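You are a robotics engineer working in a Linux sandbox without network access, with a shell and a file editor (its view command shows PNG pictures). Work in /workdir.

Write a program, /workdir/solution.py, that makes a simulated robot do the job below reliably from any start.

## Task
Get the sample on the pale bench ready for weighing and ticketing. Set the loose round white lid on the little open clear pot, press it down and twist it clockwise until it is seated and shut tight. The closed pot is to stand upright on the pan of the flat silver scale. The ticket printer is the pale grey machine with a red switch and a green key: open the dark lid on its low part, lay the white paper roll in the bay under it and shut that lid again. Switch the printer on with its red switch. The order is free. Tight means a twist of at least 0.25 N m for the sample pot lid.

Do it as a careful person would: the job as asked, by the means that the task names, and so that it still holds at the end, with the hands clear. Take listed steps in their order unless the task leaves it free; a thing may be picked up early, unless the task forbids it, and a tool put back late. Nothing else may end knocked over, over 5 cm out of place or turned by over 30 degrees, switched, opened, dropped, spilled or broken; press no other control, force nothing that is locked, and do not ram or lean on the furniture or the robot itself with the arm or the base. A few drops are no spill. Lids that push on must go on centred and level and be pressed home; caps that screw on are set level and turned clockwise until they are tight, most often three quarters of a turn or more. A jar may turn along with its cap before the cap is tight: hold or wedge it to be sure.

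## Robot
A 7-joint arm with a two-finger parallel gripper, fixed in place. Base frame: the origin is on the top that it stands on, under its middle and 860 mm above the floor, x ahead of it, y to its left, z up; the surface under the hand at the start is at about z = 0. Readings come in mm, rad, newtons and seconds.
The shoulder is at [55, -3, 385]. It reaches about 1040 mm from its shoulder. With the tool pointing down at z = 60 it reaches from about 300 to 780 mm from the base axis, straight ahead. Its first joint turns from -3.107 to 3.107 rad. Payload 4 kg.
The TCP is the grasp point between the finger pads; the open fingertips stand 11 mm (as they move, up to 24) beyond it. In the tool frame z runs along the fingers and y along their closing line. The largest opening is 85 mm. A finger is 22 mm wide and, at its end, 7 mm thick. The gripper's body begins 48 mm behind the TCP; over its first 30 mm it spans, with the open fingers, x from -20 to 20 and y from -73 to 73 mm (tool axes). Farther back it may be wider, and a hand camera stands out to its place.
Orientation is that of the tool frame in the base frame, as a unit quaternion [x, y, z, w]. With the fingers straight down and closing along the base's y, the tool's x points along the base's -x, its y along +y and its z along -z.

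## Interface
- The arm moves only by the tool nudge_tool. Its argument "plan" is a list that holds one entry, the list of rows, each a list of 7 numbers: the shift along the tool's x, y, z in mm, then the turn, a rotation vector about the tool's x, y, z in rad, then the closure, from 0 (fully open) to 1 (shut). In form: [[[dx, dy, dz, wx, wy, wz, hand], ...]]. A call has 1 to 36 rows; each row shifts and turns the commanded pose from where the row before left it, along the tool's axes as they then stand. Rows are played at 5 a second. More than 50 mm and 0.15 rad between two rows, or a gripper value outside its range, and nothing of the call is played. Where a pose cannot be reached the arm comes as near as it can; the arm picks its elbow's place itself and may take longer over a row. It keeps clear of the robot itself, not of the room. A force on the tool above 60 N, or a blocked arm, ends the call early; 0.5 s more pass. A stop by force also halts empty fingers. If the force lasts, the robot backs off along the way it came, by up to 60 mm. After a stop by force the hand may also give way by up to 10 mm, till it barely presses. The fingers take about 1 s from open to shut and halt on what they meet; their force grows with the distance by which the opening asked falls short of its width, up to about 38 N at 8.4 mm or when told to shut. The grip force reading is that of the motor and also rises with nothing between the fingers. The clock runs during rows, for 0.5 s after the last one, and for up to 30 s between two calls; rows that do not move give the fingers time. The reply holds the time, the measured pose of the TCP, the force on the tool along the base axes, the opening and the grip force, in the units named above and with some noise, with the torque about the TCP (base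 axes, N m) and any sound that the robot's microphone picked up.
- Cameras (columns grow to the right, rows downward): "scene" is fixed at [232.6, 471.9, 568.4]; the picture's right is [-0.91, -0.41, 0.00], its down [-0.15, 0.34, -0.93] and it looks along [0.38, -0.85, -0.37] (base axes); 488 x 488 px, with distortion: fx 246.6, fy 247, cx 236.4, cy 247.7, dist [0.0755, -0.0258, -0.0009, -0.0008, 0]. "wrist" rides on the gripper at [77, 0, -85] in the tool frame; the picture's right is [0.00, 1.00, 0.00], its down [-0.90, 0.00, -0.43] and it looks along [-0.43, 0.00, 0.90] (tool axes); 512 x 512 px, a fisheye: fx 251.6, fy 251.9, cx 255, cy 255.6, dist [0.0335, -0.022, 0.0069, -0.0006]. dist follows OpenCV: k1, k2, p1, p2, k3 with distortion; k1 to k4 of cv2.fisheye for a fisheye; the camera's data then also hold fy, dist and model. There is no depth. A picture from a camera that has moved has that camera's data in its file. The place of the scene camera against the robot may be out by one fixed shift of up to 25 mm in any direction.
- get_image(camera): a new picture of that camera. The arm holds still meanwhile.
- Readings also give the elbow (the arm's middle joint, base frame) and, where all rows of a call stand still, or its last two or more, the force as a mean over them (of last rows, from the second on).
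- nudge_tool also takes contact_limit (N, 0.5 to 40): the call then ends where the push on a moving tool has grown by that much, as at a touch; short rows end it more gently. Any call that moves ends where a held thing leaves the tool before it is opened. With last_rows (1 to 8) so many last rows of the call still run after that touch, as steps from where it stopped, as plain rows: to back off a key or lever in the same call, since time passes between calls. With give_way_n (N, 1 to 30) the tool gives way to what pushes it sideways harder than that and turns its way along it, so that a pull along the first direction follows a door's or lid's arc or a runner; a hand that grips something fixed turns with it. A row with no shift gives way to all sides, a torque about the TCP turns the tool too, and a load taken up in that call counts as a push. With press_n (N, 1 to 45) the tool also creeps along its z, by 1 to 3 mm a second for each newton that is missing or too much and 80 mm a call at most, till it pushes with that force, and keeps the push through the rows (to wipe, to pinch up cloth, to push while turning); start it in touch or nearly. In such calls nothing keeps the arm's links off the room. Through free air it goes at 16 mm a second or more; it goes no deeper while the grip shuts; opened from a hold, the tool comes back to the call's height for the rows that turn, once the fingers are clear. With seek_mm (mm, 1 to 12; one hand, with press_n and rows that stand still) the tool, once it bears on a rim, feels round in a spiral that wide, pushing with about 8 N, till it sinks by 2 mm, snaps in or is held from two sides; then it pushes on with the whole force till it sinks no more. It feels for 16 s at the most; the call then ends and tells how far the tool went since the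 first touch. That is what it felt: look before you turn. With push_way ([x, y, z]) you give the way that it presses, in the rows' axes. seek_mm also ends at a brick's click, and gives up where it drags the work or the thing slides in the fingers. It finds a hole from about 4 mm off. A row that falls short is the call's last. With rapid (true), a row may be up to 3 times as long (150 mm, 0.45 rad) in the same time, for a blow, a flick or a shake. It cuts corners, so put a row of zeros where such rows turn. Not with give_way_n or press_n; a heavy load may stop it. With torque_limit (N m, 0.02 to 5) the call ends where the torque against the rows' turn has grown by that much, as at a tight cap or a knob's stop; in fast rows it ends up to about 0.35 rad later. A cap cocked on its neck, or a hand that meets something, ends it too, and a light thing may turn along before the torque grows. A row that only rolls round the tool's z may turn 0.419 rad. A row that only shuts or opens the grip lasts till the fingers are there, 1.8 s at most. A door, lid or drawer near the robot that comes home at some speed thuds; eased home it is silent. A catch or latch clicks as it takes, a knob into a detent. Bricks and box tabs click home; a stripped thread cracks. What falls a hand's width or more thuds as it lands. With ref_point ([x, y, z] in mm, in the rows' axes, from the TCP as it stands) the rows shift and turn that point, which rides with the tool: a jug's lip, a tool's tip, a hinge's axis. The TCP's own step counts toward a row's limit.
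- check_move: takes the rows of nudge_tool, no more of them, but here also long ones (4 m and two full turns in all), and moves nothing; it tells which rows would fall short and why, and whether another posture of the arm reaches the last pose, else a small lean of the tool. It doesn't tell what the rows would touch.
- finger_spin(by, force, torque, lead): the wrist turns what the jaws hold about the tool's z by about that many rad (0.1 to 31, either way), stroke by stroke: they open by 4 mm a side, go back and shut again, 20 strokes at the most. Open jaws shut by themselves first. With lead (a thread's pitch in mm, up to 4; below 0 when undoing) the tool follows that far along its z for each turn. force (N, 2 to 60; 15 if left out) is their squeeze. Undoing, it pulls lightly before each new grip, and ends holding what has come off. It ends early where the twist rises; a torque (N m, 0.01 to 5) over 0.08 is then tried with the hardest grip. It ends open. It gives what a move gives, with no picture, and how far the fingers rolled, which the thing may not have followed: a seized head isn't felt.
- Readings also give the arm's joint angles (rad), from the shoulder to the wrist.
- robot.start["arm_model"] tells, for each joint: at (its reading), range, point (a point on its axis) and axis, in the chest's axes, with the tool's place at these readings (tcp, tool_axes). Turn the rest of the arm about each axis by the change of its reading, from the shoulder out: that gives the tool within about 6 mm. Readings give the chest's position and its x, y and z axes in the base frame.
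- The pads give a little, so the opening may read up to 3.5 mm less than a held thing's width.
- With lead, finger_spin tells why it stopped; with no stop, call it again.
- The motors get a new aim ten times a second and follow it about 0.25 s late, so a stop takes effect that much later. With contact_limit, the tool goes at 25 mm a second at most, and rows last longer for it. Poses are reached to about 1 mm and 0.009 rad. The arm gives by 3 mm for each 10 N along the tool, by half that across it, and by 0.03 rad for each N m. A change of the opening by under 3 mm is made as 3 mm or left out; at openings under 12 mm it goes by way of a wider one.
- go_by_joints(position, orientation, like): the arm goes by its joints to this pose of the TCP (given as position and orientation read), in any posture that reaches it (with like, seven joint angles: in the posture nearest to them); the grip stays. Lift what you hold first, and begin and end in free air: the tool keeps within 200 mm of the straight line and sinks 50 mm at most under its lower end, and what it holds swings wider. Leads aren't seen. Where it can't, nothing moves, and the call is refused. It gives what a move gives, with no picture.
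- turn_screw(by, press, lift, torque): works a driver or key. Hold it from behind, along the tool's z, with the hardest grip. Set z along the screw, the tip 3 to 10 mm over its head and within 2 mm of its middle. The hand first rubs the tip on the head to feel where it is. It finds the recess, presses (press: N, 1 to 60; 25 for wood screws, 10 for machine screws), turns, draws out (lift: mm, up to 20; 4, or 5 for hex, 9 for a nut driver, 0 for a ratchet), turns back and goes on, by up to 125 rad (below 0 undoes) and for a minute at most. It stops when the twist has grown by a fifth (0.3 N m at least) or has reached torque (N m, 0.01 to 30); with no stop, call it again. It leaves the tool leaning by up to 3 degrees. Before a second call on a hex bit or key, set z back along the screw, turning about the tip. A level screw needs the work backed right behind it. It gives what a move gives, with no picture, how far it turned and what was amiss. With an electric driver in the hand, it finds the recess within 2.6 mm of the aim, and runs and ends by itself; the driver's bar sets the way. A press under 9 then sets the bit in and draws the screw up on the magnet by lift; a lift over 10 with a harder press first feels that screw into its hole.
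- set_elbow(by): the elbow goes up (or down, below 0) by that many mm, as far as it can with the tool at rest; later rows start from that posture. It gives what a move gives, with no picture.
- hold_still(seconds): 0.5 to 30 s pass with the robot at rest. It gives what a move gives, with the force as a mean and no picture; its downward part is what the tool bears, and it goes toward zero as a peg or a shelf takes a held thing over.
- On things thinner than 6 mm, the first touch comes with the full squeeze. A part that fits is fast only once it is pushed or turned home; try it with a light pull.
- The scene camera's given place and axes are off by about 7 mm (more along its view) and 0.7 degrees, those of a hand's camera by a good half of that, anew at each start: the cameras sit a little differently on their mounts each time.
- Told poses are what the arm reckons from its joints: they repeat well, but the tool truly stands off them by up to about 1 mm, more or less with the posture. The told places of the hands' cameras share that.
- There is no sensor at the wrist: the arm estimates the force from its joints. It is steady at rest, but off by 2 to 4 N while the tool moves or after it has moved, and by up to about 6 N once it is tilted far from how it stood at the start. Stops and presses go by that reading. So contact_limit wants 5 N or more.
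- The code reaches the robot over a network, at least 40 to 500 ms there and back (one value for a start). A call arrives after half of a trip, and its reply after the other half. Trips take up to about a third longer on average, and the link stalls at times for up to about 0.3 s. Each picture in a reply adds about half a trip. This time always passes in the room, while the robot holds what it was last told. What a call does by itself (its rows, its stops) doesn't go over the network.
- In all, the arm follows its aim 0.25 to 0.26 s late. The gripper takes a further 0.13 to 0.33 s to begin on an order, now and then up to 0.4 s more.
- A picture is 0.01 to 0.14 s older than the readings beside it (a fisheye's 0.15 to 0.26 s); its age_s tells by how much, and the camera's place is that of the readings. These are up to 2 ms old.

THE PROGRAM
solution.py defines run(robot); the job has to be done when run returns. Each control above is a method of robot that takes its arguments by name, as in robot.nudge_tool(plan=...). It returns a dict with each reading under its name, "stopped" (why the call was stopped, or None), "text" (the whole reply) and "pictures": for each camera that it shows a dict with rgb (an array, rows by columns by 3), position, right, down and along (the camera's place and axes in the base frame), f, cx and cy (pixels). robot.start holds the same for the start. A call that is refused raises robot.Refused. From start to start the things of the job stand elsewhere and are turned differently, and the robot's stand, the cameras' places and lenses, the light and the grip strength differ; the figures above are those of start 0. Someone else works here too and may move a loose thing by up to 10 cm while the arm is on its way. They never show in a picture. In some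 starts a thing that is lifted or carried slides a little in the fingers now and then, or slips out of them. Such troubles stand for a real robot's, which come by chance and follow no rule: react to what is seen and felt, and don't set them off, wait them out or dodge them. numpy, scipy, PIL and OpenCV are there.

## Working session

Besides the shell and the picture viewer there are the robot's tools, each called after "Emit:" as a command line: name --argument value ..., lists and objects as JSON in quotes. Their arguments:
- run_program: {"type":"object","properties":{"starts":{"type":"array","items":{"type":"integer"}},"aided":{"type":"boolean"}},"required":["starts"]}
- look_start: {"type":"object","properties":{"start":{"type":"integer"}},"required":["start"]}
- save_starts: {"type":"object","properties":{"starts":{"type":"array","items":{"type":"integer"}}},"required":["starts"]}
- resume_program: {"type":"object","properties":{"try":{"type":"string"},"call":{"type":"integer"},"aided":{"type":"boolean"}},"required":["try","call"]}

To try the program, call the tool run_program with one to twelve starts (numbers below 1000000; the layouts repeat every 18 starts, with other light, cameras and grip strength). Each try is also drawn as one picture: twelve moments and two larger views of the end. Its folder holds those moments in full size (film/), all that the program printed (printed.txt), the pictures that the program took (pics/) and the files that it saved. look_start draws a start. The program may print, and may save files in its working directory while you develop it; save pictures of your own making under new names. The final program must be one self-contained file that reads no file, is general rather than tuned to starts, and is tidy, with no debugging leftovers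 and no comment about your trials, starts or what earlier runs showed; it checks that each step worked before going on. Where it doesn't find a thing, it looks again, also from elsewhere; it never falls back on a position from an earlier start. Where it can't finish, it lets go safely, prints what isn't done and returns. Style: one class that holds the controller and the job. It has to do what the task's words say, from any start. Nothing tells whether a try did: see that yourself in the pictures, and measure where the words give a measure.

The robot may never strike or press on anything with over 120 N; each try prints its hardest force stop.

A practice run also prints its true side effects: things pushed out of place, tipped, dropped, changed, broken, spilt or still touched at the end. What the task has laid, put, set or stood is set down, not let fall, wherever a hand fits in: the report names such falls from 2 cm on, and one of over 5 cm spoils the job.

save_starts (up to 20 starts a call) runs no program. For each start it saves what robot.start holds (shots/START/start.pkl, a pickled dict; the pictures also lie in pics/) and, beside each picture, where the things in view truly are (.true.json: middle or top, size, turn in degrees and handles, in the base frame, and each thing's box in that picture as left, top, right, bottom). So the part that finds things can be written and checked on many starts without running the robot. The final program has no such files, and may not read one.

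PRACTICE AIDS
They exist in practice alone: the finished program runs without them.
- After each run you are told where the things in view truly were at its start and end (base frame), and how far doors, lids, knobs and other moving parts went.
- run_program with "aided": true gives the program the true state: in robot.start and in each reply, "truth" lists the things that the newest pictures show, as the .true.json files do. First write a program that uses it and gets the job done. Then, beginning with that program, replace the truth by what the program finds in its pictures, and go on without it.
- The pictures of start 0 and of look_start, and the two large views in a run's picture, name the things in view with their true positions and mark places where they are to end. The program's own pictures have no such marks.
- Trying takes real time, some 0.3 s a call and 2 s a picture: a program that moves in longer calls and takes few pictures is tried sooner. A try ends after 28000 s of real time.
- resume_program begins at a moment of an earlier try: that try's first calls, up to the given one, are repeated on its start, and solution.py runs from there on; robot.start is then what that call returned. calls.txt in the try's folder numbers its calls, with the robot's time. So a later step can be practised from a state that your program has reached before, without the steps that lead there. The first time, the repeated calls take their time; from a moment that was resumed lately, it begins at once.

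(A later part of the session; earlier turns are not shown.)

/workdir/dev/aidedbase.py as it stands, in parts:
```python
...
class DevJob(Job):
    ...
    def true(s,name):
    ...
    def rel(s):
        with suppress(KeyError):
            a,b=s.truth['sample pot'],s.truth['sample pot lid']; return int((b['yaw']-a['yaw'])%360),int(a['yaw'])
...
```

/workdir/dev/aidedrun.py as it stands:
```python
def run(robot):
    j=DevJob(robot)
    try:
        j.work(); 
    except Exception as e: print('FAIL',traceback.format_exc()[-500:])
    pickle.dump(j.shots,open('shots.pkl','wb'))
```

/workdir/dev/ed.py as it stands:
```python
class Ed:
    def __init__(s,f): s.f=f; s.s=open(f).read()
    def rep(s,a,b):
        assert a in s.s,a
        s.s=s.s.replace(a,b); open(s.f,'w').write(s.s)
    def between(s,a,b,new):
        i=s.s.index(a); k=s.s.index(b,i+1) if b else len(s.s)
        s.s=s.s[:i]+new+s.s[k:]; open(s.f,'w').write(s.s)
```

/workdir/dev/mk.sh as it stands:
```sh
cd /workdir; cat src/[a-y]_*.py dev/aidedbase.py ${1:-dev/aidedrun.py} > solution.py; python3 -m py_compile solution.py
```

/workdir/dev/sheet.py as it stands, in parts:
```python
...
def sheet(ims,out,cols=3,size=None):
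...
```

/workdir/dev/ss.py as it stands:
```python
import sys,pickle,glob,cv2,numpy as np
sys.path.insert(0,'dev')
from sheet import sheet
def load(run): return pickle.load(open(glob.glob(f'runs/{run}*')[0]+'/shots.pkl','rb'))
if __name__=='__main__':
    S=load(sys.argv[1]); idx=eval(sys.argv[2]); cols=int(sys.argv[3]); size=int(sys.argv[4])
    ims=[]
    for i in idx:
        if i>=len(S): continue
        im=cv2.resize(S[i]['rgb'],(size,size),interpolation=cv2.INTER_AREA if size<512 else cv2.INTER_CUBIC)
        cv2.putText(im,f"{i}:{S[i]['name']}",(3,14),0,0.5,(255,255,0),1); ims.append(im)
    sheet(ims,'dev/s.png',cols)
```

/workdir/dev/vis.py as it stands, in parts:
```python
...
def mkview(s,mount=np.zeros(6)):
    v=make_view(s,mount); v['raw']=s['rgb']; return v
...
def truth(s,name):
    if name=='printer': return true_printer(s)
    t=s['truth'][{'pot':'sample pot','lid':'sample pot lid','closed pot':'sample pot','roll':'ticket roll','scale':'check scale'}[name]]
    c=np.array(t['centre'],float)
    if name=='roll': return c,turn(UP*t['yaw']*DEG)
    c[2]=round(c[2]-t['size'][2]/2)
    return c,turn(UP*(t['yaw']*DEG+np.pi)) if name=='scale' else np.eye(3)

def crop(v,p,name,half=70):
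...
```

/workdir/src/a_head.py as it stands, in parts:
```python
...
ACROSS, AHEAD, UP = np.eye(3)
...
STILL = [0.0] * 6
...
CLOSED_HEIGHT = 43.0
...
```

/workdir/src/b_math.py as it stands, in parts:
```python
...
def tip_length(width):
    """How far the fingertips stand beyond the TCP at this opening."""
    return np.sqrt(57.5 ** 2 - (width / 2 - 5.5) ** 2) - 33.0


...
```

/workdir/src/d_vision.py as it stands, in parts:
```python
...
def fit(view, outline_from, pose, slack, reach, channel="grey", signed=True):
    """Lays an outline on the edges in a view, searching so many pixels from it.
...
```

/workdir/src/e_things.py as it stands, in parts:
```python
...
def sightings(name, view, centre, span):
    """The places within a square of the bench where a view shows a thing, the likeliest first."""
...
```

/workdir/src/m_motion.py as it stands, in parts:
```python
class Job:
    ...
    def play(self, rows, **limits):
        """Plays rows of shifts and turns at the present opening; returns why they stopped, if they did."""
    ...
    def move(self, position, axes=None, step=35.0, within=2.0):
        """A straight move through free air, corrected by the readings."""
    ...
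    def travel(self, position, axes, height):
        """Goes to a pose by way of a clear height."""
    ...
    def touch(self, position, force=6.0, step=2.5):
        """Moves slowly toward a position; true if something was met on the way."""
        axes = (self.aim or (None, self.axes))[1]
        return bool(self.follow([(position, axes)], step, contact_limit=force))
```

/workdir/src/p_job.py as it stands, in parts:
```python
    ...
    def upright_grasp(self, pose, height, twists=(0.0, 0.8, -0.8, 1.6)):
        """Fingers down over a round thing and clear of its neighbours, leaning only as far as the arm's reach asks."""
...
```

Emit:
run_program --starts '[26,30]' --aided true

```text
start 26: the program ran to its end; ended at 813 s after 452 calls; force stops 0; side effects: new copper bottle tipped; tester tipped; basket was pushed out of place; ink pad was pushed out of place; tester was pushed out of place; new copper bottle was pushed out of place; picture: runs/028_start26/film.png
truly, at the start (base frame, mm): sample pot middle [366.0, 394.0, 20.0], turned 122.0 degrees; check scale pan top [437.0, 1.0, 18.0], turned -135.0 degrees; ticket roll lid middle [792.0, 101.0, 110.0], turned to -0.0 degrees (shut 0.0, open 105.0); ticket roll middle [639.0, 445.0, 26.0], turned -106.0 degrees; ticket station power switch middle [762.0, 176.0, 72.0], turned to -8.0 degrees (shut -8.0, open 8.0); slate blue tester bottle pump middle [528.0, -231.0, 194.0], slid to -0.0 (shut 0.0, open 8.0); copper brown shampoo bottle pump middle [444.0, -328.0, 206.0], slid to -0.0 (shut 0.0, open 8.0); white price ticket middle [671.0, -389.0, 457.0], turned -135.0 degrees
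truly, at the end (base frame, mm): sample pot middle [440.0, 1.0, 38.0], turned -88.0 degrees; check scale pan top [437.0, 1.0, 18.0], turned -135.0 degrees; ticket roll lid middle [792.0, 101.0, 110.0], turned to -0.0 degrees (shut 0.0, open 105.0); ticket station power switch middle [762.0, 176.0, 72.0], turned to 8.0 degrees (shut -8.0, open 8.0); sample pot lid middle [440.0, 1.0, 55.0], turned 129.0 degrees; check scale middle [424.0, 14.0, 9.0], turned -135.0 degrees; slate blue tester bottle pump middle [529.0, -63.0, 32.0], slid to -0.0 (shut 0.0, open 8.0); check scale tare button middle [325.0, 36.0, 19.0], slid to -0.0 (shut 0.0, open 2.0); rubber stamp middle [601.0, 106.0, 39.0], turned -125.0 degrees; slate blue tester bottle middle [559.0, -165.0, 31.0], turned -164.0 degrees; return slip card middle [534.0, 216.0, 0.0], turned -131.0 degrees; ink pad middle [703.0, -31.0, 8.0], turned 180.0 degrees; green print key middle [723.0, 136.0, 73.0], slid to -0.0 (shut 0.0, open 4.0); price ticket station plug middle [776.0, -84.0, 85.0], turned -135.0 degrees; sage green hair oil box flap middle [352.0, -394.0, 152.0], turned to -0.0 degrees (shut 0.0, open 160.0); price ticket station cord middle [790.0, -36.0, 14.0]
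truly, parts that move: ticket roll lid turns from 0 (shut) to 105 (open) degrees: -0 at the start, -0 to 105 on the way, -0 at the end; ticket station power switch turns from -8 (shut) to 8 (open) degrees: -8 at the start, -8 to 8 on the way, 8 at the end; slate blue tester bottle pump slides from 0 (shut) to 8 (open) mm: -0 at the start, -0 to -0 on the way, -0 at the end; copper brown shampoo bottle pump slides from 0 (shut) to 8 (open) mm: -0 at the start, -0 to -0 on the way, -0 at the end; hair oil box flap turns from 0 (shut) to 160 (open) degrees: -0 at the start, -0 to -0 on the way, -0 at the end; plum shampoo box flap turns from 0 (shut) to 160 (open) degrees: -0 at the start, -0 to -0 on the way, -0 at the end; conditioner flip lid turns from 0 (shut) to 150 (open) degrees: -0 at the start, -0 to -0 on the way, -0 at the end; conditioner flip lid turns from 0 (shut) to 150 (open) degrees: -0 at the start, -0 to -0 on the way, -0 at the end
JUMP attempt [ 0.4  0.5 -0.6  1.5 -2.9 -1.2  0.6] [ 0.8  0.4  0.   1.5  0.   1.2 -2.3]
JUMP approach [ 0.6  1.1 -0.6  0.3 -2.6 -1.8  0.5] [ 0.7  1.   0.   0.3 -0.   1.7 -2.5]
grip roll 51.9 20.6; STOP ['swing', 'travel'] stopped in row 4: the held thing left the tool; the commanded pose is  [622. 282.  84.] 0.4
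Setback: the roll slipped out of the fingers.
grip roll 51.9 20.8; held [2.3 0.1 2.8] 1.0; bay 2.0 [ 2.7 56.  89.8] 90.6
grip lid 50.8 20.9; neck [-0.4 -0.1  0.5] True (117, 122)
turned -4.6 (230, 94)
tight [ 6.9  8.  -1.3] 43.6 (221, 61)
52.8 tight [10.2  9.  -1.3] 51.2 8.4 2.1 (218, 30)  (217, -3)
Setback: the lid did not take the full twist.
tight [ 8.1  9.4 -1.3] 45.0 (217, -45)
53.9 tight [12.  10.4 -1.1] 52.7 6.4 1.1 (217, -78) row 3: the torque g (216, -89)
grip closed pot 50.4 20.9; Setback: the closed pot does not stand in the middle of the pan.
ERR close closed pot [ -1.6  -2.2 -18. ]
grip closed pot 49.1 20.6; Setback: nothing was felt under the thing being set down.
FORGET closed pot
ERR survey closed pot [ 112.  -158.8  -18. ]
FORGET closed pot
ERR close closed pot [ -1.5  -1.7 -18. ]
grip closed pot 49.1 20.8; Setback: nothing was felt under the thing being set down.
FORGET closed pot
ERR survey closed pot [ 20.5 -23.5 -18. ]
ERR close closed pot [ -2.   -2.1 -18. ]
grip closed pot 49.1 20.9; Setback: nothing was felt under the thing being set down.
ERR close closed pot [ -0.9  -1.9 -18. ]
grip closed pot 49.1 20.6; Setback: nothing was felt under the thing being set down.
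FORGET closed pot
ERR survey closed pot [-17.2 -49.8 -18. ]
FORGET closed pot
ERR survey closed pot [ 20.4 -18.7 -18. ]
ERR close closed pot [ -0.5  -1.8 -18. ]
grip closed pot 49.1 20.9; Setback: nothing was felt under the thing being set down.
Not done: the closed pot is not on the scale.

start 30: the program ran to its end; ended at 380 s after 180 calls; force stops 0; side effects: none; picture: runs/028_start30/film.png
truly, at the start (base frame, mm): sample pot middle [694.0, -13.0, 20.0], turned 120.0 degrees; check scale pan top [540.0, 258.0, 18.0], turned 0.0 degrees; ticket roll lid middle [219.0, 439.0, 110.0], turned to -0.0 degrees (shut 0.0, open 105.0); ticket roll middle [322.0, -61.0, 26.0], turned 171.0 degrees; ticket station power switch middle [187.0, 364.0, 72.0], turned to -8.0 degrees (shut -8.0, open 8.0); spray bottle trigger middle [-88.0, 478.0, 225.0], turned to -0.0 degrees (shut 0.0, open 20.0); price ticket station middle [159.0, 421.0, 95.0], turned 0.0 degrees; spray bottle middle [-70.0, 510.0, 135.0], turned 60.0 degrees; green print key middle [242.0, 365.0, 73.0], slid to -0.0 (shut 0.0, open 4.0)
truly, at the end (base frame, mm): sample pot middle [539.0, 258.0, 38.0], turned -2.0 degrees; check scale pan top [540.0, 258.0, 18.0], turned 0.0 degrees; ticket roll lid middle [219.0, 439.0, 110.0], turned to -0.0 degrees (shut 0.0, open 105.0); ticket station power switch middle [187.0, 364.0, 72.0], turned to 8.0 degrees (shut -8.0, open 8.0); sample pot lid middle [539.0, 258.0, 55.0], turned -26.0 degrees; check scale middle [540.0, 240.0, 9.0], turned 0.0 degrees; check scale tare button middle [595.0, 154.0, 19.0], slid to -0.0 (shut 0.0, open 2.0); rubber stamp middle [350.0, 300.0, 39.0], turned 10.0 degrees; slate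 blue tester bottle pump middle [640.0, 487.0, 194.0], slid to -0.0 (shut 0.0, open 8.0); return slip card middle [320.0, 175.0, 0.0], turned 4.0 degrees; green print key middle [242.0, 365.0, 73.0], slid to -0.0 (shut 0.0, open 4.0); ink pad middle [470.0, 470.0, 8.0], turned 0.0 degrees; slate blue tester bottle middle [640.0, 490.0, 88.0], turned 0.0 degrees; copper brown shampoo bottle pump middle [768.0, 496.0, 206.0], slid to -0.0 (shut 0.0, open 8.0); price ticket station plug middle [360.0, 558.0, 85.0], turned 0.0 degrees
truly, parts that move: ticket roll lid turns from 0 (shut) to 105 (open) degrees: -0 at the start, -0 to 105 on the way, -0 at the end; ticket station power switch turns from -8 (shut) to 8 (open) degrees: -8 at the start, -8 to 8 on the way, 8 at the end; spray bottle trigger turns from 0 (shut) to 20 (open) degrees: -0 at the start, -0 to -0 on the way, -0 at the end; green print key slides from 0 (shut) to 4 (open) mm: -0 at the start, -0 to -0 on the way, -0 at the end; slate blue tester bottle pump slides from 0 (shut) to 8 (open) mm: -0 at the start, -0 to -0 on the way, -0 at the end; check scale tare button slides from 0 (shut) to 2 (open) mm: -0 at the start, -0 to -0 on the way, -0 at the end; copper brown shampoo bottle pump slides from 0 (shut) to 8 (open) mm: -0 at the start, -0 to -0 on the way, -0 at the end; hair oil box flap turns from 0 (shut) to 160 (open) degrees: -0 at the start, -0 to -0 on the way, -0 at the end
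JUMP attempt [-0.3  0.2 -0.7  1.8 -3.  -1.1  0.7] [ 0.2  0.2  0.   1.9  0.   1.1 -2.3]
grip roll 52.1 39.9; JUMP load_printer [-0.6  0.6 -0.5  2.4 -2.1 -0.4  2.2] [-0.2  0.5  0.   2.4  0.   0.2  0.1]
refused
JUMP load_printer [ 0.6  0.5 -0.3  2.5 -2.2 -0.1  1.4] [ 0.8  0.5  0.   2.5 -0.8  0.1  0. ]
refused
held [-0.6  0.8  1.2] 1.0; bay 0.0 [ 2.9 55.8 90.2] 90.0
JUMP look_at_printer [ 0.6  0.5 -0.8  1.6 -2.8 -1.1  1.6] [ 1.2  0.4  0.   1.6 -0.   1.1 -1.2]
JUMP attempt [-0.7  0.8 -1.3  2.3 -0.5  0.7  2.4] [ 0.2  0.4  0.   2.3 -1.   1.3  3.1]
JUMP look_at_printer [-0.4  0.5 -0.8  2.3 -0.9  0.9  2.8] [ 0.2  0.3  0.   2.3 -1.   1.2  3.1]
grip lid 50.9 40.4; neck [1.5 0.3 0.4] True (232, 120)
turned -3.3 (343, 94)
tight [14.5 -0.5 -0.6] 44.1 (336, 60)
STOP ['cap_pot', 'attempt'] stopped in row 1: the arm was blocked (hand on something outside); the [716. -14.  68.] 4.9
1.3 tight [15.2 -0.6  0.8] 2.4 4.2 0.0 (336, 49)  (336, 36)
Setback: the lid did not take the full twist.
tight [13.5 -1.9 -0.9] 42.6 (336, 17)
STOP ['cap_pot', 'attempt'] stopped in row 1: the arm was blocked; the commanded pose is now the m [735.  -8.  68.] 0.0
3.8 tight [14.9 -2.3  0.3] 1.8 0.0 22.7 (336, 8) STOP ['cap_pot', 'attempt'] stopped in row 4: the held thing left the tool; the commanded pose is  [736.  -8.  68.] 6.1
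row 4: the held thi (336, -2)
grip closed pot 50.2 39.8; The job is done.
```

```bash
cd /workdir && ls runs/028_start26 | head; sed -n '118,150p' runs/028_start26/calls.txt | cut -c1-220; python3 - <<'E'
exec(open('dev/vis.py').read())
S=load('028_start26'); print([(i,s['name']) for i,s in enumerate(S)][22:40])
ims=[]
for i,s in enumerate(S[:45]):
    if i>22 and s['name'] in('closed pot','scale') and s['truth']['sample pot']['centre'][2]>30:
        v=mkview(s,s['mount']); T=truth(s,'closed pot')
        L=sightings('closed pot',v,T[0],280); print(i,s['name'],[(round(m*100),(p[0]-T[0]).round(1)) for m,p in L], fit(v,closed_outline,T,(6,6,0,0,0,0),4,'grey',False)[1])
        ims.append(crop(v,T,'closed pot',50)); 
        if L: ims.append(crop(v,L[0].pose,'closed pot',50))
sheet(ims[:12],'dev/s.png',6)
E
```

```text
calls.txt
film
film.png
pics
printed.txt
shots.pkl
solution.py
118 276.4 s nudge_tool
119 277.4 s nudge_tool
120 278.4 s nudge_tool
121 281.8 s nudge_tool
122 283.9 s nudge_tool
123 286.7 s nudge_tool
124 291.9 s set_elbow
125 294.4 s nudge_tool
126 299.1 s set_elbow
127 300.7 s nudge_tool
128 301.0 s get_image
129 308.1 s nudge_tool
130 310.5 s set_elbow
131 311.5 s nudge_tool
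132 311.7 s get_image
133 313.1 s nudge_tool
134 316.3 s nudge_tool
135 318.5 s nudge_tool
136 319.7 s nudge_tool
137 321.5 s nudge_tool
138 322.5 s nudge_tool
139 322.8 s get_image
140 324.3 s nudge_tool
141 325.2 s nudge_tool
142 326.2 s nudge_tool
143 329.8 s nudge_tool
144 338.3 s nudge_tool
145 341.0 s nudge_tool
146 342.2 s nudge_tool
147 343.1 s nudge_tool
148 344.1 s nudge_tool
149 346.2 s set_elbow
150 352.8 s nudge_tool
[(22, 'lid'), (23, 'pot'), (24, 'closed pot'), (25, 'closed pot'), (26, 'scale'), (27, 'closed pot'), (28, 'scale'), (29, 'scale'), (30, 'closed pot'), (31, 'closed pot'), (32, 'scale'), (33, 'closed pot'), (34, 'closed pot'), (35, 'survey'), (36, 'survey'), (37, 'survey'), (38, 'survey'), (39, 'survey')]
28 scale [] 0.625
29 scale [] 0.675
30 closed pot [] 0.65
31 closed pot [(35, array([ -1.6,  -2.3, -18. ]))] 0.7
32 scale [(48, array([ 0.4, -0.1,  0. ])), (46, array([ 0.4, -0.1,  0. ])), (45, array([ 0.4, -0.1,  0. ]))] 0.825
33 closed pot [(39, array([-0.3, -0.4,  0. ]))] 0.825
34 closed pot [] 0.7
41 closed pot [] 0.0
42 closed pot [(59, array([1.4, 0. , 0. ])), (58, array([1.4, 0. , 0. ])), (58, array([1.4, 0. , 0. ])), (47, array([ -6.4,   8.8, -18. ]))] 1.0
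```

View /workdir/dev/s.png

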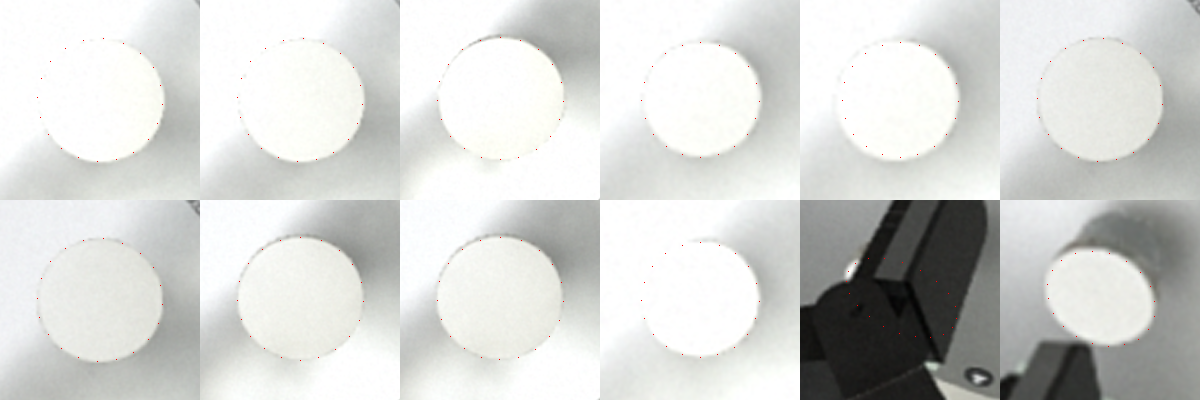

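```bash
cd /workdir && cat dev/e5.py; for r in runs/02[2-7]_start26; do echo $r; cut -c1-200 $r/printed.txt | head -14; done; grep -n "get_image" runs/028_start26/calls.txt | sed -n '22,28p'; grep -n "get_image" runs/028_start30/calls.txt | sed -n '20,30p'
```

```text
def run(robot):
    j=DevJob(robot); A=j.axes
    def log(t):
        a,b=j.truth['sample pot'],j.truth['sample pot lid']
        print(t,np.round(j.position,1),'w',j.width,j.reading['gripper_force'],'F',np.round(j.reading['force']@j.axes,1),a['centre'][:2],a['tilt'],j.rel(),(j.reading['stopped'] or '')[:40],j.heard)
    j.grip(6.0); j.touch(j.position-UP*12,6.0,1.5)
    j.play([[0.0]*6]*4+[[0,0,0,0,0,0.15]]*5,press_n=45.0); log('45')
    for s in (1,1,1,1,1,-2,-2,-1,-1,-1,-1):
        j.play([[2.0*s,0,0,0,0,0]]*3,press_n=40.0); log(s)
        if j.truth['sample pot']['tilt']>3: break
runs/022_start26
start [370.6 397.7  67.4] w 18.1 gf 0.1 F [0.5, -0.7, 1.8] [370.0, 397.0, 20.0] 0 (229, 94) stopped in row 8: the force on the tool 
press [371.3 398.3  66.7] w 19.2 gf 2.0 F [-1.3, -3.9, 20.3] [370.0, 398.0, 20.0] 0 (229, 94) 
press [372.3 400.   66.2] w 18.1 gf 14.1 F [-4.7, -10.5, 42.8] [372.0, 400.0, 20.0] 0 (228, 95) 
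turn [373.  401.5  63.5] w 34.0 gf 12.3 F [-5.2, -7.6, 43.6] [373.0, 402.0, 20.0] 0 (226, 92) 
turn [373.8 402.8  63.5] w 34.0 gf 11.6 F [-3.3, -5.1, 43.6] [374.0, 403.0, 20.0] 0 (224, 89) 
turn [374.4 404.1  63.4] w 34.4 gf 12.6 F [-2.0, -4.2, 45.1] [374.0, 404.0, 19.0] 0 (223, 84) 
turn [375.  404.4  63.3] w 34.4 gf 12.9 F [-0.8, -2.5, 43.4] [375.0, 405.0, 19.0] 0 (221, 80) 
turn [375.8 405.4  63.2] w 34.9 gf 13.3 F [-1.2, -2.5, 45.1] [376.0, 406.0, 19.0] 0 (220, 76) 
turn [376.6 405.6  63.6] w 34.4 gf 12.3 F [-0.3, -2.2, 44.6] [377.0, 406.0, 19.0] 0 (220, 70) 
turn [377.  405.6  63.6] w 34.4 gf 13.6 F [-0.1, -2.1, 44.6] [377.0, 406.0, 20.0] 0 (220, 65) 
runs/023_start26
start [370.8 397.7  67.1] yaw 109 lid -37.0 w 0.0 gf 11.8 F [0.5, -1.5, 1.4] [370.0, 397.0] 0 (229, 94) stopped in row 8: the force on the tool 
press [371.3 398.5  66.4] yaw 109 lid -37.0 w 0.0 gf 11.1 F [-1.7, -5.6, 22.8] [370.0, 398.0] 1 (229, 94) 
press [372.2 399.7  66.2] yaw 109 lid -37.0 w 0.0 gf 11.6 F [-4.5, -9.7, 41.3] [371.0, 399.0] 1 (229, 94) 
turn [373.7 402.4  65.8] yaw 98 lid -46.0 w 0.0 gf 11.8 F [-2.4, -5.5, 44.3] [373.0, 402.0] 0 (226, 88) 
turn [375.5 403.2  66. ] yaw 87 lid -50.0 w 0.0 gf 11.2 F [-1.4, -4.6, 43.0] [373.0, 403.0] 0 (225, 85) 
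turn [376.7 403.8  65.9] yaw 76 lid -55.0 w 0.0 gf 10.9 F [0.6, -3.8, 42.7] [374.0, 404.0] 0 (224, 81) 
turn [378.1 403.8  66. ] yaw 64 lid -58.0 w 0.0 gf 11.2 F [2.6, -4.1, 45.7] [374.0, 404.0] 0 (224, 78) 
0.27 [377.9 404.1  67. ] yaw 60 lid -59.0 w 0.0 gf 11.7 F [-0.8, -2.0, 3.3] [373.0, 404.0] 0 (224, 77) stopped in row 3: the torque grew by the
0.33 [383.5 408.6  66.2] yaw 42 lid -65.0 w 0.0 gf 11.3 F [-0.3, -7.8, 46.8] [377.0, 411.0] 0 (224, 71) 
0.4 [385.2 409.2  66. ] yaw 24 lid -70.0 w 0.0 gf 10.9 F [0.3, -5.2, 44.8] [377.0, 414.0] 0 (224, 66) 
runs/024_start26
press [372.2 399.5  66.1] yaw 110 lid -37.0 w 0.0 F [-5.0, -9.5, 42.7] [371.0, 399.0] 1 (229, 94) 
turn [375.8 403.1  66. ] yaw 76 lid -52.0 w 0.0 F [-0.3, -4.4, 43.9] [373.0, 403.0] 0 (223, 85) 
turn [378.4 402.6  66. ] yaw 41 lid -58.0 w 0.0 F [1.7, -5.5, 44.8] [372.0, 404.0] 0 (223, 79) 
turn [377.1 402.6  65.9] yaw -4 lid -71.0 w 0.0 F [2.0, -5.5, 44.2] [371.0, 408.0] 0 (223, 66) 
deeper [377.4 403.4  65.9] yaw -5 lid -72.0 w 0.0 F [0.4, -7.0, 48.6] [371.0, 409.0] 0 (222, 66) 
turn [377.  405.3  65.8] yaw -39 lid -92.0 w 0.0 F [0.8, -3.9, 48.0] [373.0, 414.0] 0 (222, 46) 
runs/025_start26
[(0.02, 'row 2:'), (0.04, 'row 5:'), (0.06, ''), (0.08, 'row 5:'), (0.04, 'row 5:'), (0.03, '')]
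grip [369.4 397.1  45.9] yaw 110 lid -37.0 w 50.8 20.7 F [-1.0, -1.4, 0.4] [369.0, 397.0] 0 (229, 94) 
touch [369.4 397.4  67.4] yaw 109 lid -37.0 w 5.2 0.3 F [0.9, -0.7, 1.8] [369.0, 397.0] 0 (229, 94) stopped in row 9: the force on the tool 
6.0 [375.4 404.7  66.2] yaw 66 lid -79.0 w 5.6 1.0 F [1.7, -1.7, 42.4] [375.0, 405.0] 0 (221, 60) 
touch [362.4 390.6  67.6] yaw 109 lid -37.0 w 10.4 0.1 F [0.3, -1.1, 2.5] [362.0, 390.0] 0 (221, 102) stopped in row 9: the force on the tool 
10.0 [368.6 398.2  66.3] yaw 67 lid -79.0 w 12.0 3.4 F [-1.6, -1.8, 41.6] [369.0, 398.0] 0 (221, 60) 
STOP ['run', '<module>'] stopped in row 1: the held thing left the tool; the commanded pose is  [367. 395.  67.] 10.4
touch [367.5 395.3  67.4] yaw 109 lid -79.0 w 14.4 0.0 F [0.7, -1.3, 2.5] [367.0, 396.0] 0 (221, 60) stopped in row 8: the force on the tool 
14.0 [372.6 403.9  66.1] yaw 67 lid -122.0 w 16.8 4.0 F [-2.8, -2.7, 45.3] [373.0, 405.0] 0 (219, 19) 
STOP ['run', '<module>'] stopped in row 1: the held thing left the tool; the commanded pose is  [371. 401.  67.] 14.4
runs/026_start26
45 [376.5 405.1  66.2] w 6.9 1.2 F [ -0.8   1.1 -42.7] [377.0, 405.0] 0 (220, 61)  
deeper [378.3 405.3  66.3] w 6.9 1.5 F [  0.    3.8 -46.6] [379.0, 406.0] 0 (219, 29)  
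40 [378.1 405.2  66.4] w 6.4 0.3 F [  1.5   2.3 -39.9] [378.0, 406.0] 0 (218, 29)  
1 [378.2 405.8  66.3] w 6.4 1.5 F [ -2.9   2.7 -41.5] [378.0, 406.0] 0 (219, 29)  
1 [379.3 406.9  66.1] w 6.9 1.4 F [ -8.    3.2 -41.8] [379.0, 407.0] 0 (219, 29)  
-1 [379.6 406.8  66.2] w 6.0 1.0 F [  0.7   1.3 -38.2] [380.0, 407.0] 0 (219, 29)  
-1 [378.9 406.4  66.3] w 6.0 0.3 F [  5.6   1.2 -38.3] [379.0, 407.0] 1 (218, 29)  
-1 [377.6 405.5  66.4] w 6.4 0.4 F [  9.5   0.5 -38.4] [378.0, 407.0] 1 (218, 29)  
1 [377.4 405.6  66.3] w 6.4 0.0 F [  2.3   1.1 -42.4] [377.0, 406.0] 0 (219, 29)  
runs/027_start26
45 [376.5 405.1  66.2] w 6.9 1.2 F [ -0.8   1.1 -42.7] [377.0, 405.0] 0 (220, 61)  
1 [377.  406.1  66.3] w 6.9 1.0 F [ -7.4   0.1 -41.8] [377.0, 406.0] 0 (221, 60)  
1 [377.9 408.3  66.4] w 6.9 1.1 F [-12.6   1.4 -43.3] [378.0, 408.0] 0 (221, 60)  
1 [381.1 415.4  66.4] w 6.9 1.4 F [ -9.3   1.8 -39. ] [381.0, 415.0] 0 (221, 60)  
1 [383.4 421.1  66.2] w 6.9 1.3 F [ -9.2   2.  -38.5] [384.0, 421.0] 0 (221, 60)  
1 [385.6 425.9  66.2] w 6.9 2.0 F [-11.9   1.1 -40.4] [386.0, 426.0] 0 (221, 60)  
-2 [385.  425.1  66.3] w 6.9 1.0 F [  6.2   1.3 -35.1] [386.0, 426.0] 1 (221, 60)  
-2 [381.2 417.4  66.7] w 6.9 1.4 F [ 11.2   0.9 -38.9] [382.0, 419.0] 1 (220, 61)  
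-1 [379.3 413.3  66.7] w 6.9 0.6 F [ 10.9   1.7 -39.5] [380.0, 415.0] 2 (220, 61)  
-1 [376.9 407.7  66.5] w 6.9 1.6 F [ 11.6   1.5 -40.7] [378.0, 409.0] 1 (220, 61)  
-1 [374.5 402.8  66.7] w 6.9 0.7 F [ 12.3   2.8 -39.5] [375.0, 404.0] 1 (221, 60)  
-1 [371.4 396.1  66.4] w 6.9 1.2 F [ 10.9   3.5 -40.1] [372.0, 397.0] 1 (221, 60)  
128:128 301.0 s get_image
132:132 311.7 s get_image
139:139 322.8 s get_image
153:153 355.9 s get_image
169:169 383.0 s get_image
184:184 405.2 s get_image
187:187 410.0 s get_image
113:113 255.0 s get_image
120:120 267.8 s get_image
133:133 300.4 s get_image
150:150 329.4 s get_image
162:162 350.3 s get_image
165:165 354.5 s get_image
177:177 377.1 s get_image
```

```bash
cd /workdir && cat > dev/e6.py <<'E'
def run(robot):
    j=DevJob(robot); j.opening=j.width
    c=j.true('pot')[0]
    position, axes, _ = j.upright_grasp((c,None), CLOSED_HEIGHT + tip_length(6.0), [1.2])
    j.opening=6.0; j.move(position+UP*25,axes); j.move(position+UP*8,within=0.8)
    def tz(): return j.reading['wrist_torque'][2]
    o=[tz()]
    for k in range(8): j.play([[0,0,0,0,0,0.04]]*2); o.append(tz())
    print('air',o); print(j.reading['text'][:600])
    o=[]
    for k in range(4): j.play([STILL]*5); o.append(tz())
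    print('still',o)
    j.touch(position-UP*4,6.0,1.5); print('touch',tz(),j.rel())
    for F in (15,30,45):
        j.play([STILL]*4,press_n=float(F)); o=[tz()]; r=[j.rel()]
        for k in range(8): j.play([[0,0,0,0,0,0.04]]*2,press_n=float(F)); o.append(tz()); r.append(j.rel())
        print(F,o,r,np.round(j.position-position,1),j.reading['force'],j.reading['wrist_torque'])
    o=[]
    for k in range(4): j.play([STILL]*5); o.append((tz(),j.reading['force'][2]))
    print('still',o,j.rel())
    j.play([[0,0,-15,0,0,0]]*3); print('up',tz(),j.rel())
E
sh dev/mk.sh dev/e6.py
```

```text
(no output)
```

Emit:
resume_program --try "028_start26" --call 153 --aided true

```text
start 26: the program ran to its end; ended at 423 s after 49 calls; force stops 0; side effects: none; picture: runs/029_start26/film.png
truly, at the start (base frame, mm): sample pot middle [366.0, 394.0, 20.0], turned 122.0 degrees; check scale pan top [437.0, 1.0, 18.0], turned -135.0 degrees; ticket roll lid middle [792.0, 101.0, 110.0], turned to -0.0 degrees (shut 0.0, open 105.0); ticket roll middle [639.0, 445.0, 26.0], turned -106.0 degrees; ticket station power switch middle [762.0, 176.0, 72.0], turned to -8.0 degrees (shut -8.0, open 8.0); slate blue tester bottle pump middle [528.0, -231.0, 194.0], slid to -0.0 (shut 0.0, open 8.0); copper brown shampoo bottle pump middle [444.0, -328.0, 206.0], slid to -0.0 (shut 0.0, open 8.0); white price ticket middle [671.0, -389.0, 457.0], turned -135.0 degrees
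truly, at the end (base frame, mm): sample pot middle [370.0, 399.0, 20.0], turned -2.0 degrees; check scale pan top [437.0, 1.0, 18.0], turned -135.0 degrees; ticket roll lid middle [792.0, 101.0, 110.0], turned to -0.0 degrees (shut 0.0, open 105.0); ticket station power switch middle [762.0, 176.0, 72.0], turned to 8.0 degrees (shut -8.0, open 8.0); sample pot lid middle [370.0, 399.0, 37.0], turned -142.0 degrees; return slip card middle [534.0, 216.0, 0.0], turned -131.0 degrees; old yellow offer ticket middle [672.0, 346.0, 0.0], turned -147.0 degrees; check scale middle [424.0, 14.0, 9.0], turned -135.0 degrees; green print key middle [723.0, 136.0, 73.0], slid to -0.0 (shut 0.0, open 4.0)
truly, parts that move: ticket roll lid turns from 0 (shut) to 105 (open) degrees: -0 at the start, -0 to 105 on the way, -0 at the end; ticket station power switch turns from -8 (shut) to 8 (open) degrees: -8 at the start, -8 to 8 on the way, 8 at the end; slate blue tester bottle pump slides from 0 (shut) to 8 (open) mm: -0 at the start, -0 to -0 on the way, -0 at the end; copper brown shampoo bottle pump slides from 0 (shut) to 8 (open) mm: -0 at the start, -0 to -0 on the way, -0 at the end; hair oil box flap turns from 0 (shut) to 160 (open) degrees: -0 at the start, -0 to -0 on the way, -0 at the end; plum shampoo box flap turns from 0 (shut) to 160 (open) degrees: -0 at the start, -0 to -0 on the way, -0 at the end; conditioner flip lid turns from 0 (shut) to 150 (open) degrees: -0 at the start, -0 to -0 on the way, -0 at the end; conditioner flip lid turns from 0 (shut) to 150 (open) degrees: -0 at the start, -0 to -0 on the way, -0 at the end
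air [-0.17, -0.08, -0.09, -0.16, -0.19, -0.16, -0.06, -0.14, -0.12]
time_s: 370.5
position: [370.2, 397.9, 74.5]
orientation: [0.743, 0.669, -0.001, 0.002]
force: [0.5, -1.4, 2.0]
wrist_torque: [0.33, 0.04, -0.12]
width: 6.9
gripper_force: 0.1
joint angles: [0.892, 0.904, -0.028, 1.649, 0.045, 0.59, 0.52]
elbow: [271.9, 254.2, 645.1]
joints allow a turn about the tool's z of: [4.538, -3.316]
chest position: [0.0, -0.0, 384.7]
chest axes: [[1.0, 0.0, 0.0], [0.0, 1.0, 0.0], [0.0, 0.0, 1.0]]
still [-0.13, -0.12, -0.12, -0.12]
touch -0.11 (230, 94)
15 [-0.09, -0.14, -0.16, -0.05, -0.19, -0.17, -0.04, -0.05, 0.01] [(230, 94), (230, 90), (229, 86), (230, 81), (229, 77), (229, 73), (230, 68), (229, 64), (230, 59)] [ 2.8  3.  -0.7] [0.8, -2.8, 17.0] [0.4, 0.25, 0.01]
30 [-0.02, -0.13, -0.05, -0.14, -0.06, -0.07, -0.01, -0.01, -0.08] [(230, 59), (227, 57), (227, 53), (226, 50), (226, 45), (226, 41), (225, 37), (226, 32), (226, 28)] [ 5.3  5.4 -0.7] [0.3, -1.9, 31.3] [0.24, 0.31, -0.08]
45 [-0.15, -0.06, 0.03, 0.05, -0.08, 0.03, -0.04, 0.0, -0.14] [(225, 28), (223, 26), (221, 24), (220, 20), (220, 16), (220, 12), (220, 7), (220, 3), (220, -2)] [ 7.4  8.6 -1.4] [-0.4, -1.8, 45.3] [0.22, 0.15, -0.14]
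still [(-0.22, 45.3), (-0.23, 45.1), (-0.23, 45.2), (-0.23, 45.1)] (220, -2)
STOP ['<module>', '_run_code'] stopped in row 3: the held thing left the tool; the commanded pose is  [371. 398.  84.] 6.9
up -0.1 (220, -2)
```

```bash
cd /workdir && cat > dev/e6.py <<'E'
def run(robot):
    j=DevJob(robot); j.opening=j.width
    def start():
        c=j.true('pot')[0]
        position, axes, _ = j.upright_grasp((c,None), CLOSED_HEIGHT + tip_length(6.0), [2.2])
        j.opening=6.0; j.move(position+UP*25,axes); j.move(position+UP*8,within=0.8); return position
    position=start()
    L=0.05; o=[]
    for k in range(14):
        j.play([STILL]*5); r=j.play([[0,0,0,0,0,0.1]]*3,torque_limit=L); o.append('%.2f%s'%(L,'+' if r else '-')); L=max(0.02,L+(0.015 if r else -0.015))
    print('air',*o)
    for F,L in ((45.0,0.27),(25.0,0.17)):
      o=[]
      for n in range(3):
        j.move(j.position+UP*15); position=start(); j.touch(position-UP*4,6.0,1.5)
        j.play([STILL]*4+[[0,0,0,0,0,0.15]]*3,press_n=F)
        for k in range(5):
            j.play([STILL]*10,press_n=F); f=j.reading['force'][2]
            r=j.play([[0,0,0,0,0,0.1]]*3,torque_limit=L); o.append('%.2f%s(%d)'%(L,'+' if r else '-',f)); L=max(0.02,L+(0.02 if r else -0.02))
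        j.play([[0,0,-15,0,0,0]]*2)
      print(F,*o,j.rel())
E
sh dev/mk.sh dev/e6.py
```

```text
(no output)
```

Emit:
resume_program --try "028_start26" --call 153 --aided true

```text
start 26: the program ran to its end; ended at 588 s after 140 calls; force stops 0; side effects: none; picture: runs/030_start26/film.png
truly, at the start (base frame, mm): sample pot middle [366.0, 394.0, 20.0], turned 122.0 degrees; check scale pan top [437.0, 1.0, 18.0], turned -135.0 degrees; ticket roll lid middle [792.0, 101.0, 110.0], turned to -0.0 degrees (shut 0.0, open 105.0); ticket roll middle [639.0, 445.0, 26.0], turned -106.0 degrees; ticket station power switch middle [762.0, 176.0, 72.0], turned to -8.0 degrees (shut -8.0, open 8.0); slate blue tester bottle pump middle [528.0, -231.0, 194.0], slid to -0.0 (shut 0.0, open 8.0); copper brown shampoo bottle pump middle [444.0, -328.0, 206.0], slid to -0.0 (shut 0.0, open 8.0); white price ticket middle [671.0, -389.0, 457.0], turned -135.0 degrees
truly, at the end (base frame, mm): sample pot middle [369.0, 395.0, 20.0], turned 93.0 degrees; check scale pan top [437.0, 1.0, 18.0], turned -135.0 degrees; ticket roll lid middle [792.0, 101.0, 110.0], turned to -0.0 degrees (shut 0.0, open 105.0); ticket station power switch middle [762.0, 176.0, 72.0], turned to 8.0 degrees (shut -8.0, open 8.0); sample pot lid middle [369.0, 395.0, 37.0], turned -37.0 degrees; return slip card middle [534.0, 216.0, 0.0], turned -131.0 degrees; old yellow offer ticket middle [672.0, 346.0, 0.0], turned -147.0 degrees; rubber stamp middle [601.0, 106.0, 39.0], turned -125.0 degrees; check scale middle [424.0, 14.0, 9.0], turned -135.0 degrees; green print key middle [723.0, 136.0, 73.0], slid to -0.0 (shut 0.0, open 4.0)
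truly, parts that move: ticket roll lid turns from 0 (shut) to 105 (open) degrees: -0 at the start, -0 to -0 on the way, -0 at the end; ticket station power switch turns from -8 (shut) to 8 (open) degrees: -8 at the start, -8 to 8 on the way, 8 at the end; slate blue tester bottle pump slides from 0 (shut) to 8 (open) mm: -0 at the start, -0 to -0 on the way, -0 at the end; copper brown shampoo bottle pump slides from 0 (shut) to 8 (open) mm: -0 at the start, -0 to -0 on the way, -0 at the end; green print key slides from 0 (shut) to 4 (open) mm: -0 at the start, -0 to -0 on the way, -0 at the end
air 0.05+ 0.07- 0.05+ 0.07- 0.05+ 0.07- 0.05- 0.04+ 0.05- 0.04- 0.02+ 0.04+ 0.05- 0.04+
SHORT ['start', 'run'] [-2.  1.  1.] [1.614, 1.517, 1.604, 1.688, -1.517, 1.595, -3.063]
STOP ['<module>', '_run_code'] stopped in row 2: the held thing left the tool; the commanded pose is  [369. 397.  72.] 6.9
SHORT ['start', 'run'] [-2. -1. -3.] [1.611, 1.571, 1.655, 1.691, -1.564, 1.655, -3.061]
STOP ['<module>', '_run_code'] stopped in row 2: the held thing left the tool; the commanded pose is  [370. 397.  71.] 6.9
SHORT ['start', 'run'] [-2. -0. -4.] [1.614, 1.515, 1.583, 1.693, -1.518, 1.576, -3.061]
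STOP ['<module>', '_run_code'] stopped in row 2: the held thing left the tool; the commanded pose is  [369. 398.  71.] 6.9
45.0 0.27-(46) 0.25-(45) 0.23-(44) 0.21-(44) 0.19-(46) 0.17-(45) 0.15-(44) 0.13-(45) 0.11-(45) 0.09-(45) 0.07-(45) 0.05-(44) 0.03-(43) 0.02-(45) 0.02-(45) (230, 94)
SHORT ['start', 'run'] [-2.  1. -5.] [1.613, 1.567, 1.646, 1.691, -1.564, 1.646, -3.061]
SHORT ['start', 'run'] [-3.  1.  4.] [1.614, 1.511, 1.607, 1.693, -1.513, 1.599, -3.06]
SHORT ['start', 'run'] [-2. -0.  4.] [1.613, 1.52, 1.616, 1.702, -1.522, 1.607, -3.061]
25.0 0.17-(25) 0.15-(26) 0.13-(23) 0.11-(25) 0.09-(24) 0.07-(25) 0.05-(25) 0.03-(25) 0.02-(25) 0.02-(24) 0.02-(24) 0.02-(25) 0.02-(24) 0.02-(24) 0.02-(24) (230, 93)
```

```bash
cd /workdir && PYTHONPATH=dev python3 - <<'E'
from ed import Ed
e=Ed('dev/e6.py')
e.rep("j.move(position+UP*25,axes);","j.travel(position+UP*25,axes,0.0);")
e.between("    L=0.05","    for F,L","")
e.rep("      print(F,*o,j.rel())","      print(F,*o,j.rel(),j.reading['joint angles'])")
e.rep("j.move(j.position+UP*15); ","")
E
sh dev/mk.sh dev/e6.py
```

```text
(no output)
```

Emit:
resume_program --try "028_start26" --call 153 --aided true

```text
start 26: the program ran to its end; ended at 579 s after 114 calls; force stops 0; side effects: none; picture: runs/031_start26/film.png
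truly, at the start (base frame, mm): sample pot middle [366.0, 394.0, 20.0], turned 122.0 degrees; check scale pan top [437.0, 1.0, 18.0], turned -135.0 degrees; ticket roll lid middle [792.0, 101.0, 110.0], turned to -0.0 degrees (shut 0.0, open 105.0); ticket roll middle [639.0, 445.0, 26.0], turned -106.0 degrees; ticket station power switch middle [762.0, 176.0, 72.0], turned to -8.0 degrees (shut -8.0, open 8.0); slate blue tester bottle pump middle [528.0, -231.0, 194.0], slid to -0.0 (shut 0.0, open 8.0); copper brown shampoo bottle pump middle [444.0, -328.0, 206.0], slid to -0.0 (shut 0.0, open 8.0); white price ticket middle [671.0, -389.0, 457.0], turned -135.0 degrees
truly, at the end (base frame, mm): sample pot middle [453.0, 541.0, 20.0], turned 49.0 degrees; check scale pan top [437.0, 1.0, 18.0], turned -135.0 degrees; ticket roll lid middle [792.0, 101.0, 110.0], turned to -0.0 degrees (shut 0.0, open 105.0); ticket station power switch middle [762.0, 176.0, 72.0], turned to 8.0 degrees (shut -8.0, open 8.0); sample pot lid middle [453.0, 541.0, 37.0], turned -92.0 degrees; old yellow offer ticket middle [672.0, 346.0, 0.0], turned -147.0 degrees; return slip card middle [534.0, 216.0, 0.0], turned -131.0 degrees
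truly, parts that move: ticket roll lid turns from 0 (shut) to 105 (open) degrees: -0 at the start, -0 to -0 on the way, -0 at the end; ticket station power switch turns from -8 (shut) to 8 (open) degrees: -8 at the start, -8 to 8 on the way, 8 at the end; slate blue tester bottle pump slides from 0 (shut) to 8 (open) mm: -0 at the start, -0 to -0 on the way, -0 at the end; copper brown shampoo bottle pump slides from 0 (shut) to 8 (open) mm: -0 at the start, -0 to -0 on the way, -0 at the end; green print key slides from 0 (shut) to 4 (open) mm: -0 at the start, -0 to -0 on the way, -0 at the end
STOP ['<module>', '_run_code'] stopped in row 2: the held thing left the tool; the commanded pose is  [386. 422.  72.] 6.9
STOP ['swing', 'travel'] stopped in row 1: the held thing left the tool; the commanded pose is  [402. 451.  68.] 6.9
JUMP run [ 0.8  0.6 -0.2  1.2  0.1  1.3  0.6] [0.9 0.6 0.  1.  0.  1.5 2.2]
45.0 0.27+(45) 0.29+(43) 0.31-(43) 0.29+(44) 0.31-(44) 0.29+(45) 0.31+(43) 0.33+(42) 0.35-(43) 0.33-(45) 0.31+(43) 0.33+(42) 0.35-(43) 0.33+(44) 0.35-(44) (219, -104) [1.087, 1.038, 0.291, 1.354, -0.361, 0.71, 0.785]
STOP ['swing', 'travel'] stopped in row 3: the held thing left the tool; the commanded pose is  [422. 484.  71.] 6.9
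JUMP run [ 1.1  0.7  0.3  1.  -0.2  1.3  0.9] [0.9 0.8 0.  0.8 0.  1.6 2.2]
25.0 0.17+(25) 0.19-(25) 0.17+(25) 0.19-(24) 0.17-(24) 0.15+(25) 0.17-(24) 0.15-(24) 0.13-(25) 0.11+(25) 0.13+(24) 0.15+(23) 0.17+(23) 0.19-(24) 0.17+(23) (219, 49) [0.979, 1.114, 0.08, 1.019, -0.079, 0.942, 1.107]
```

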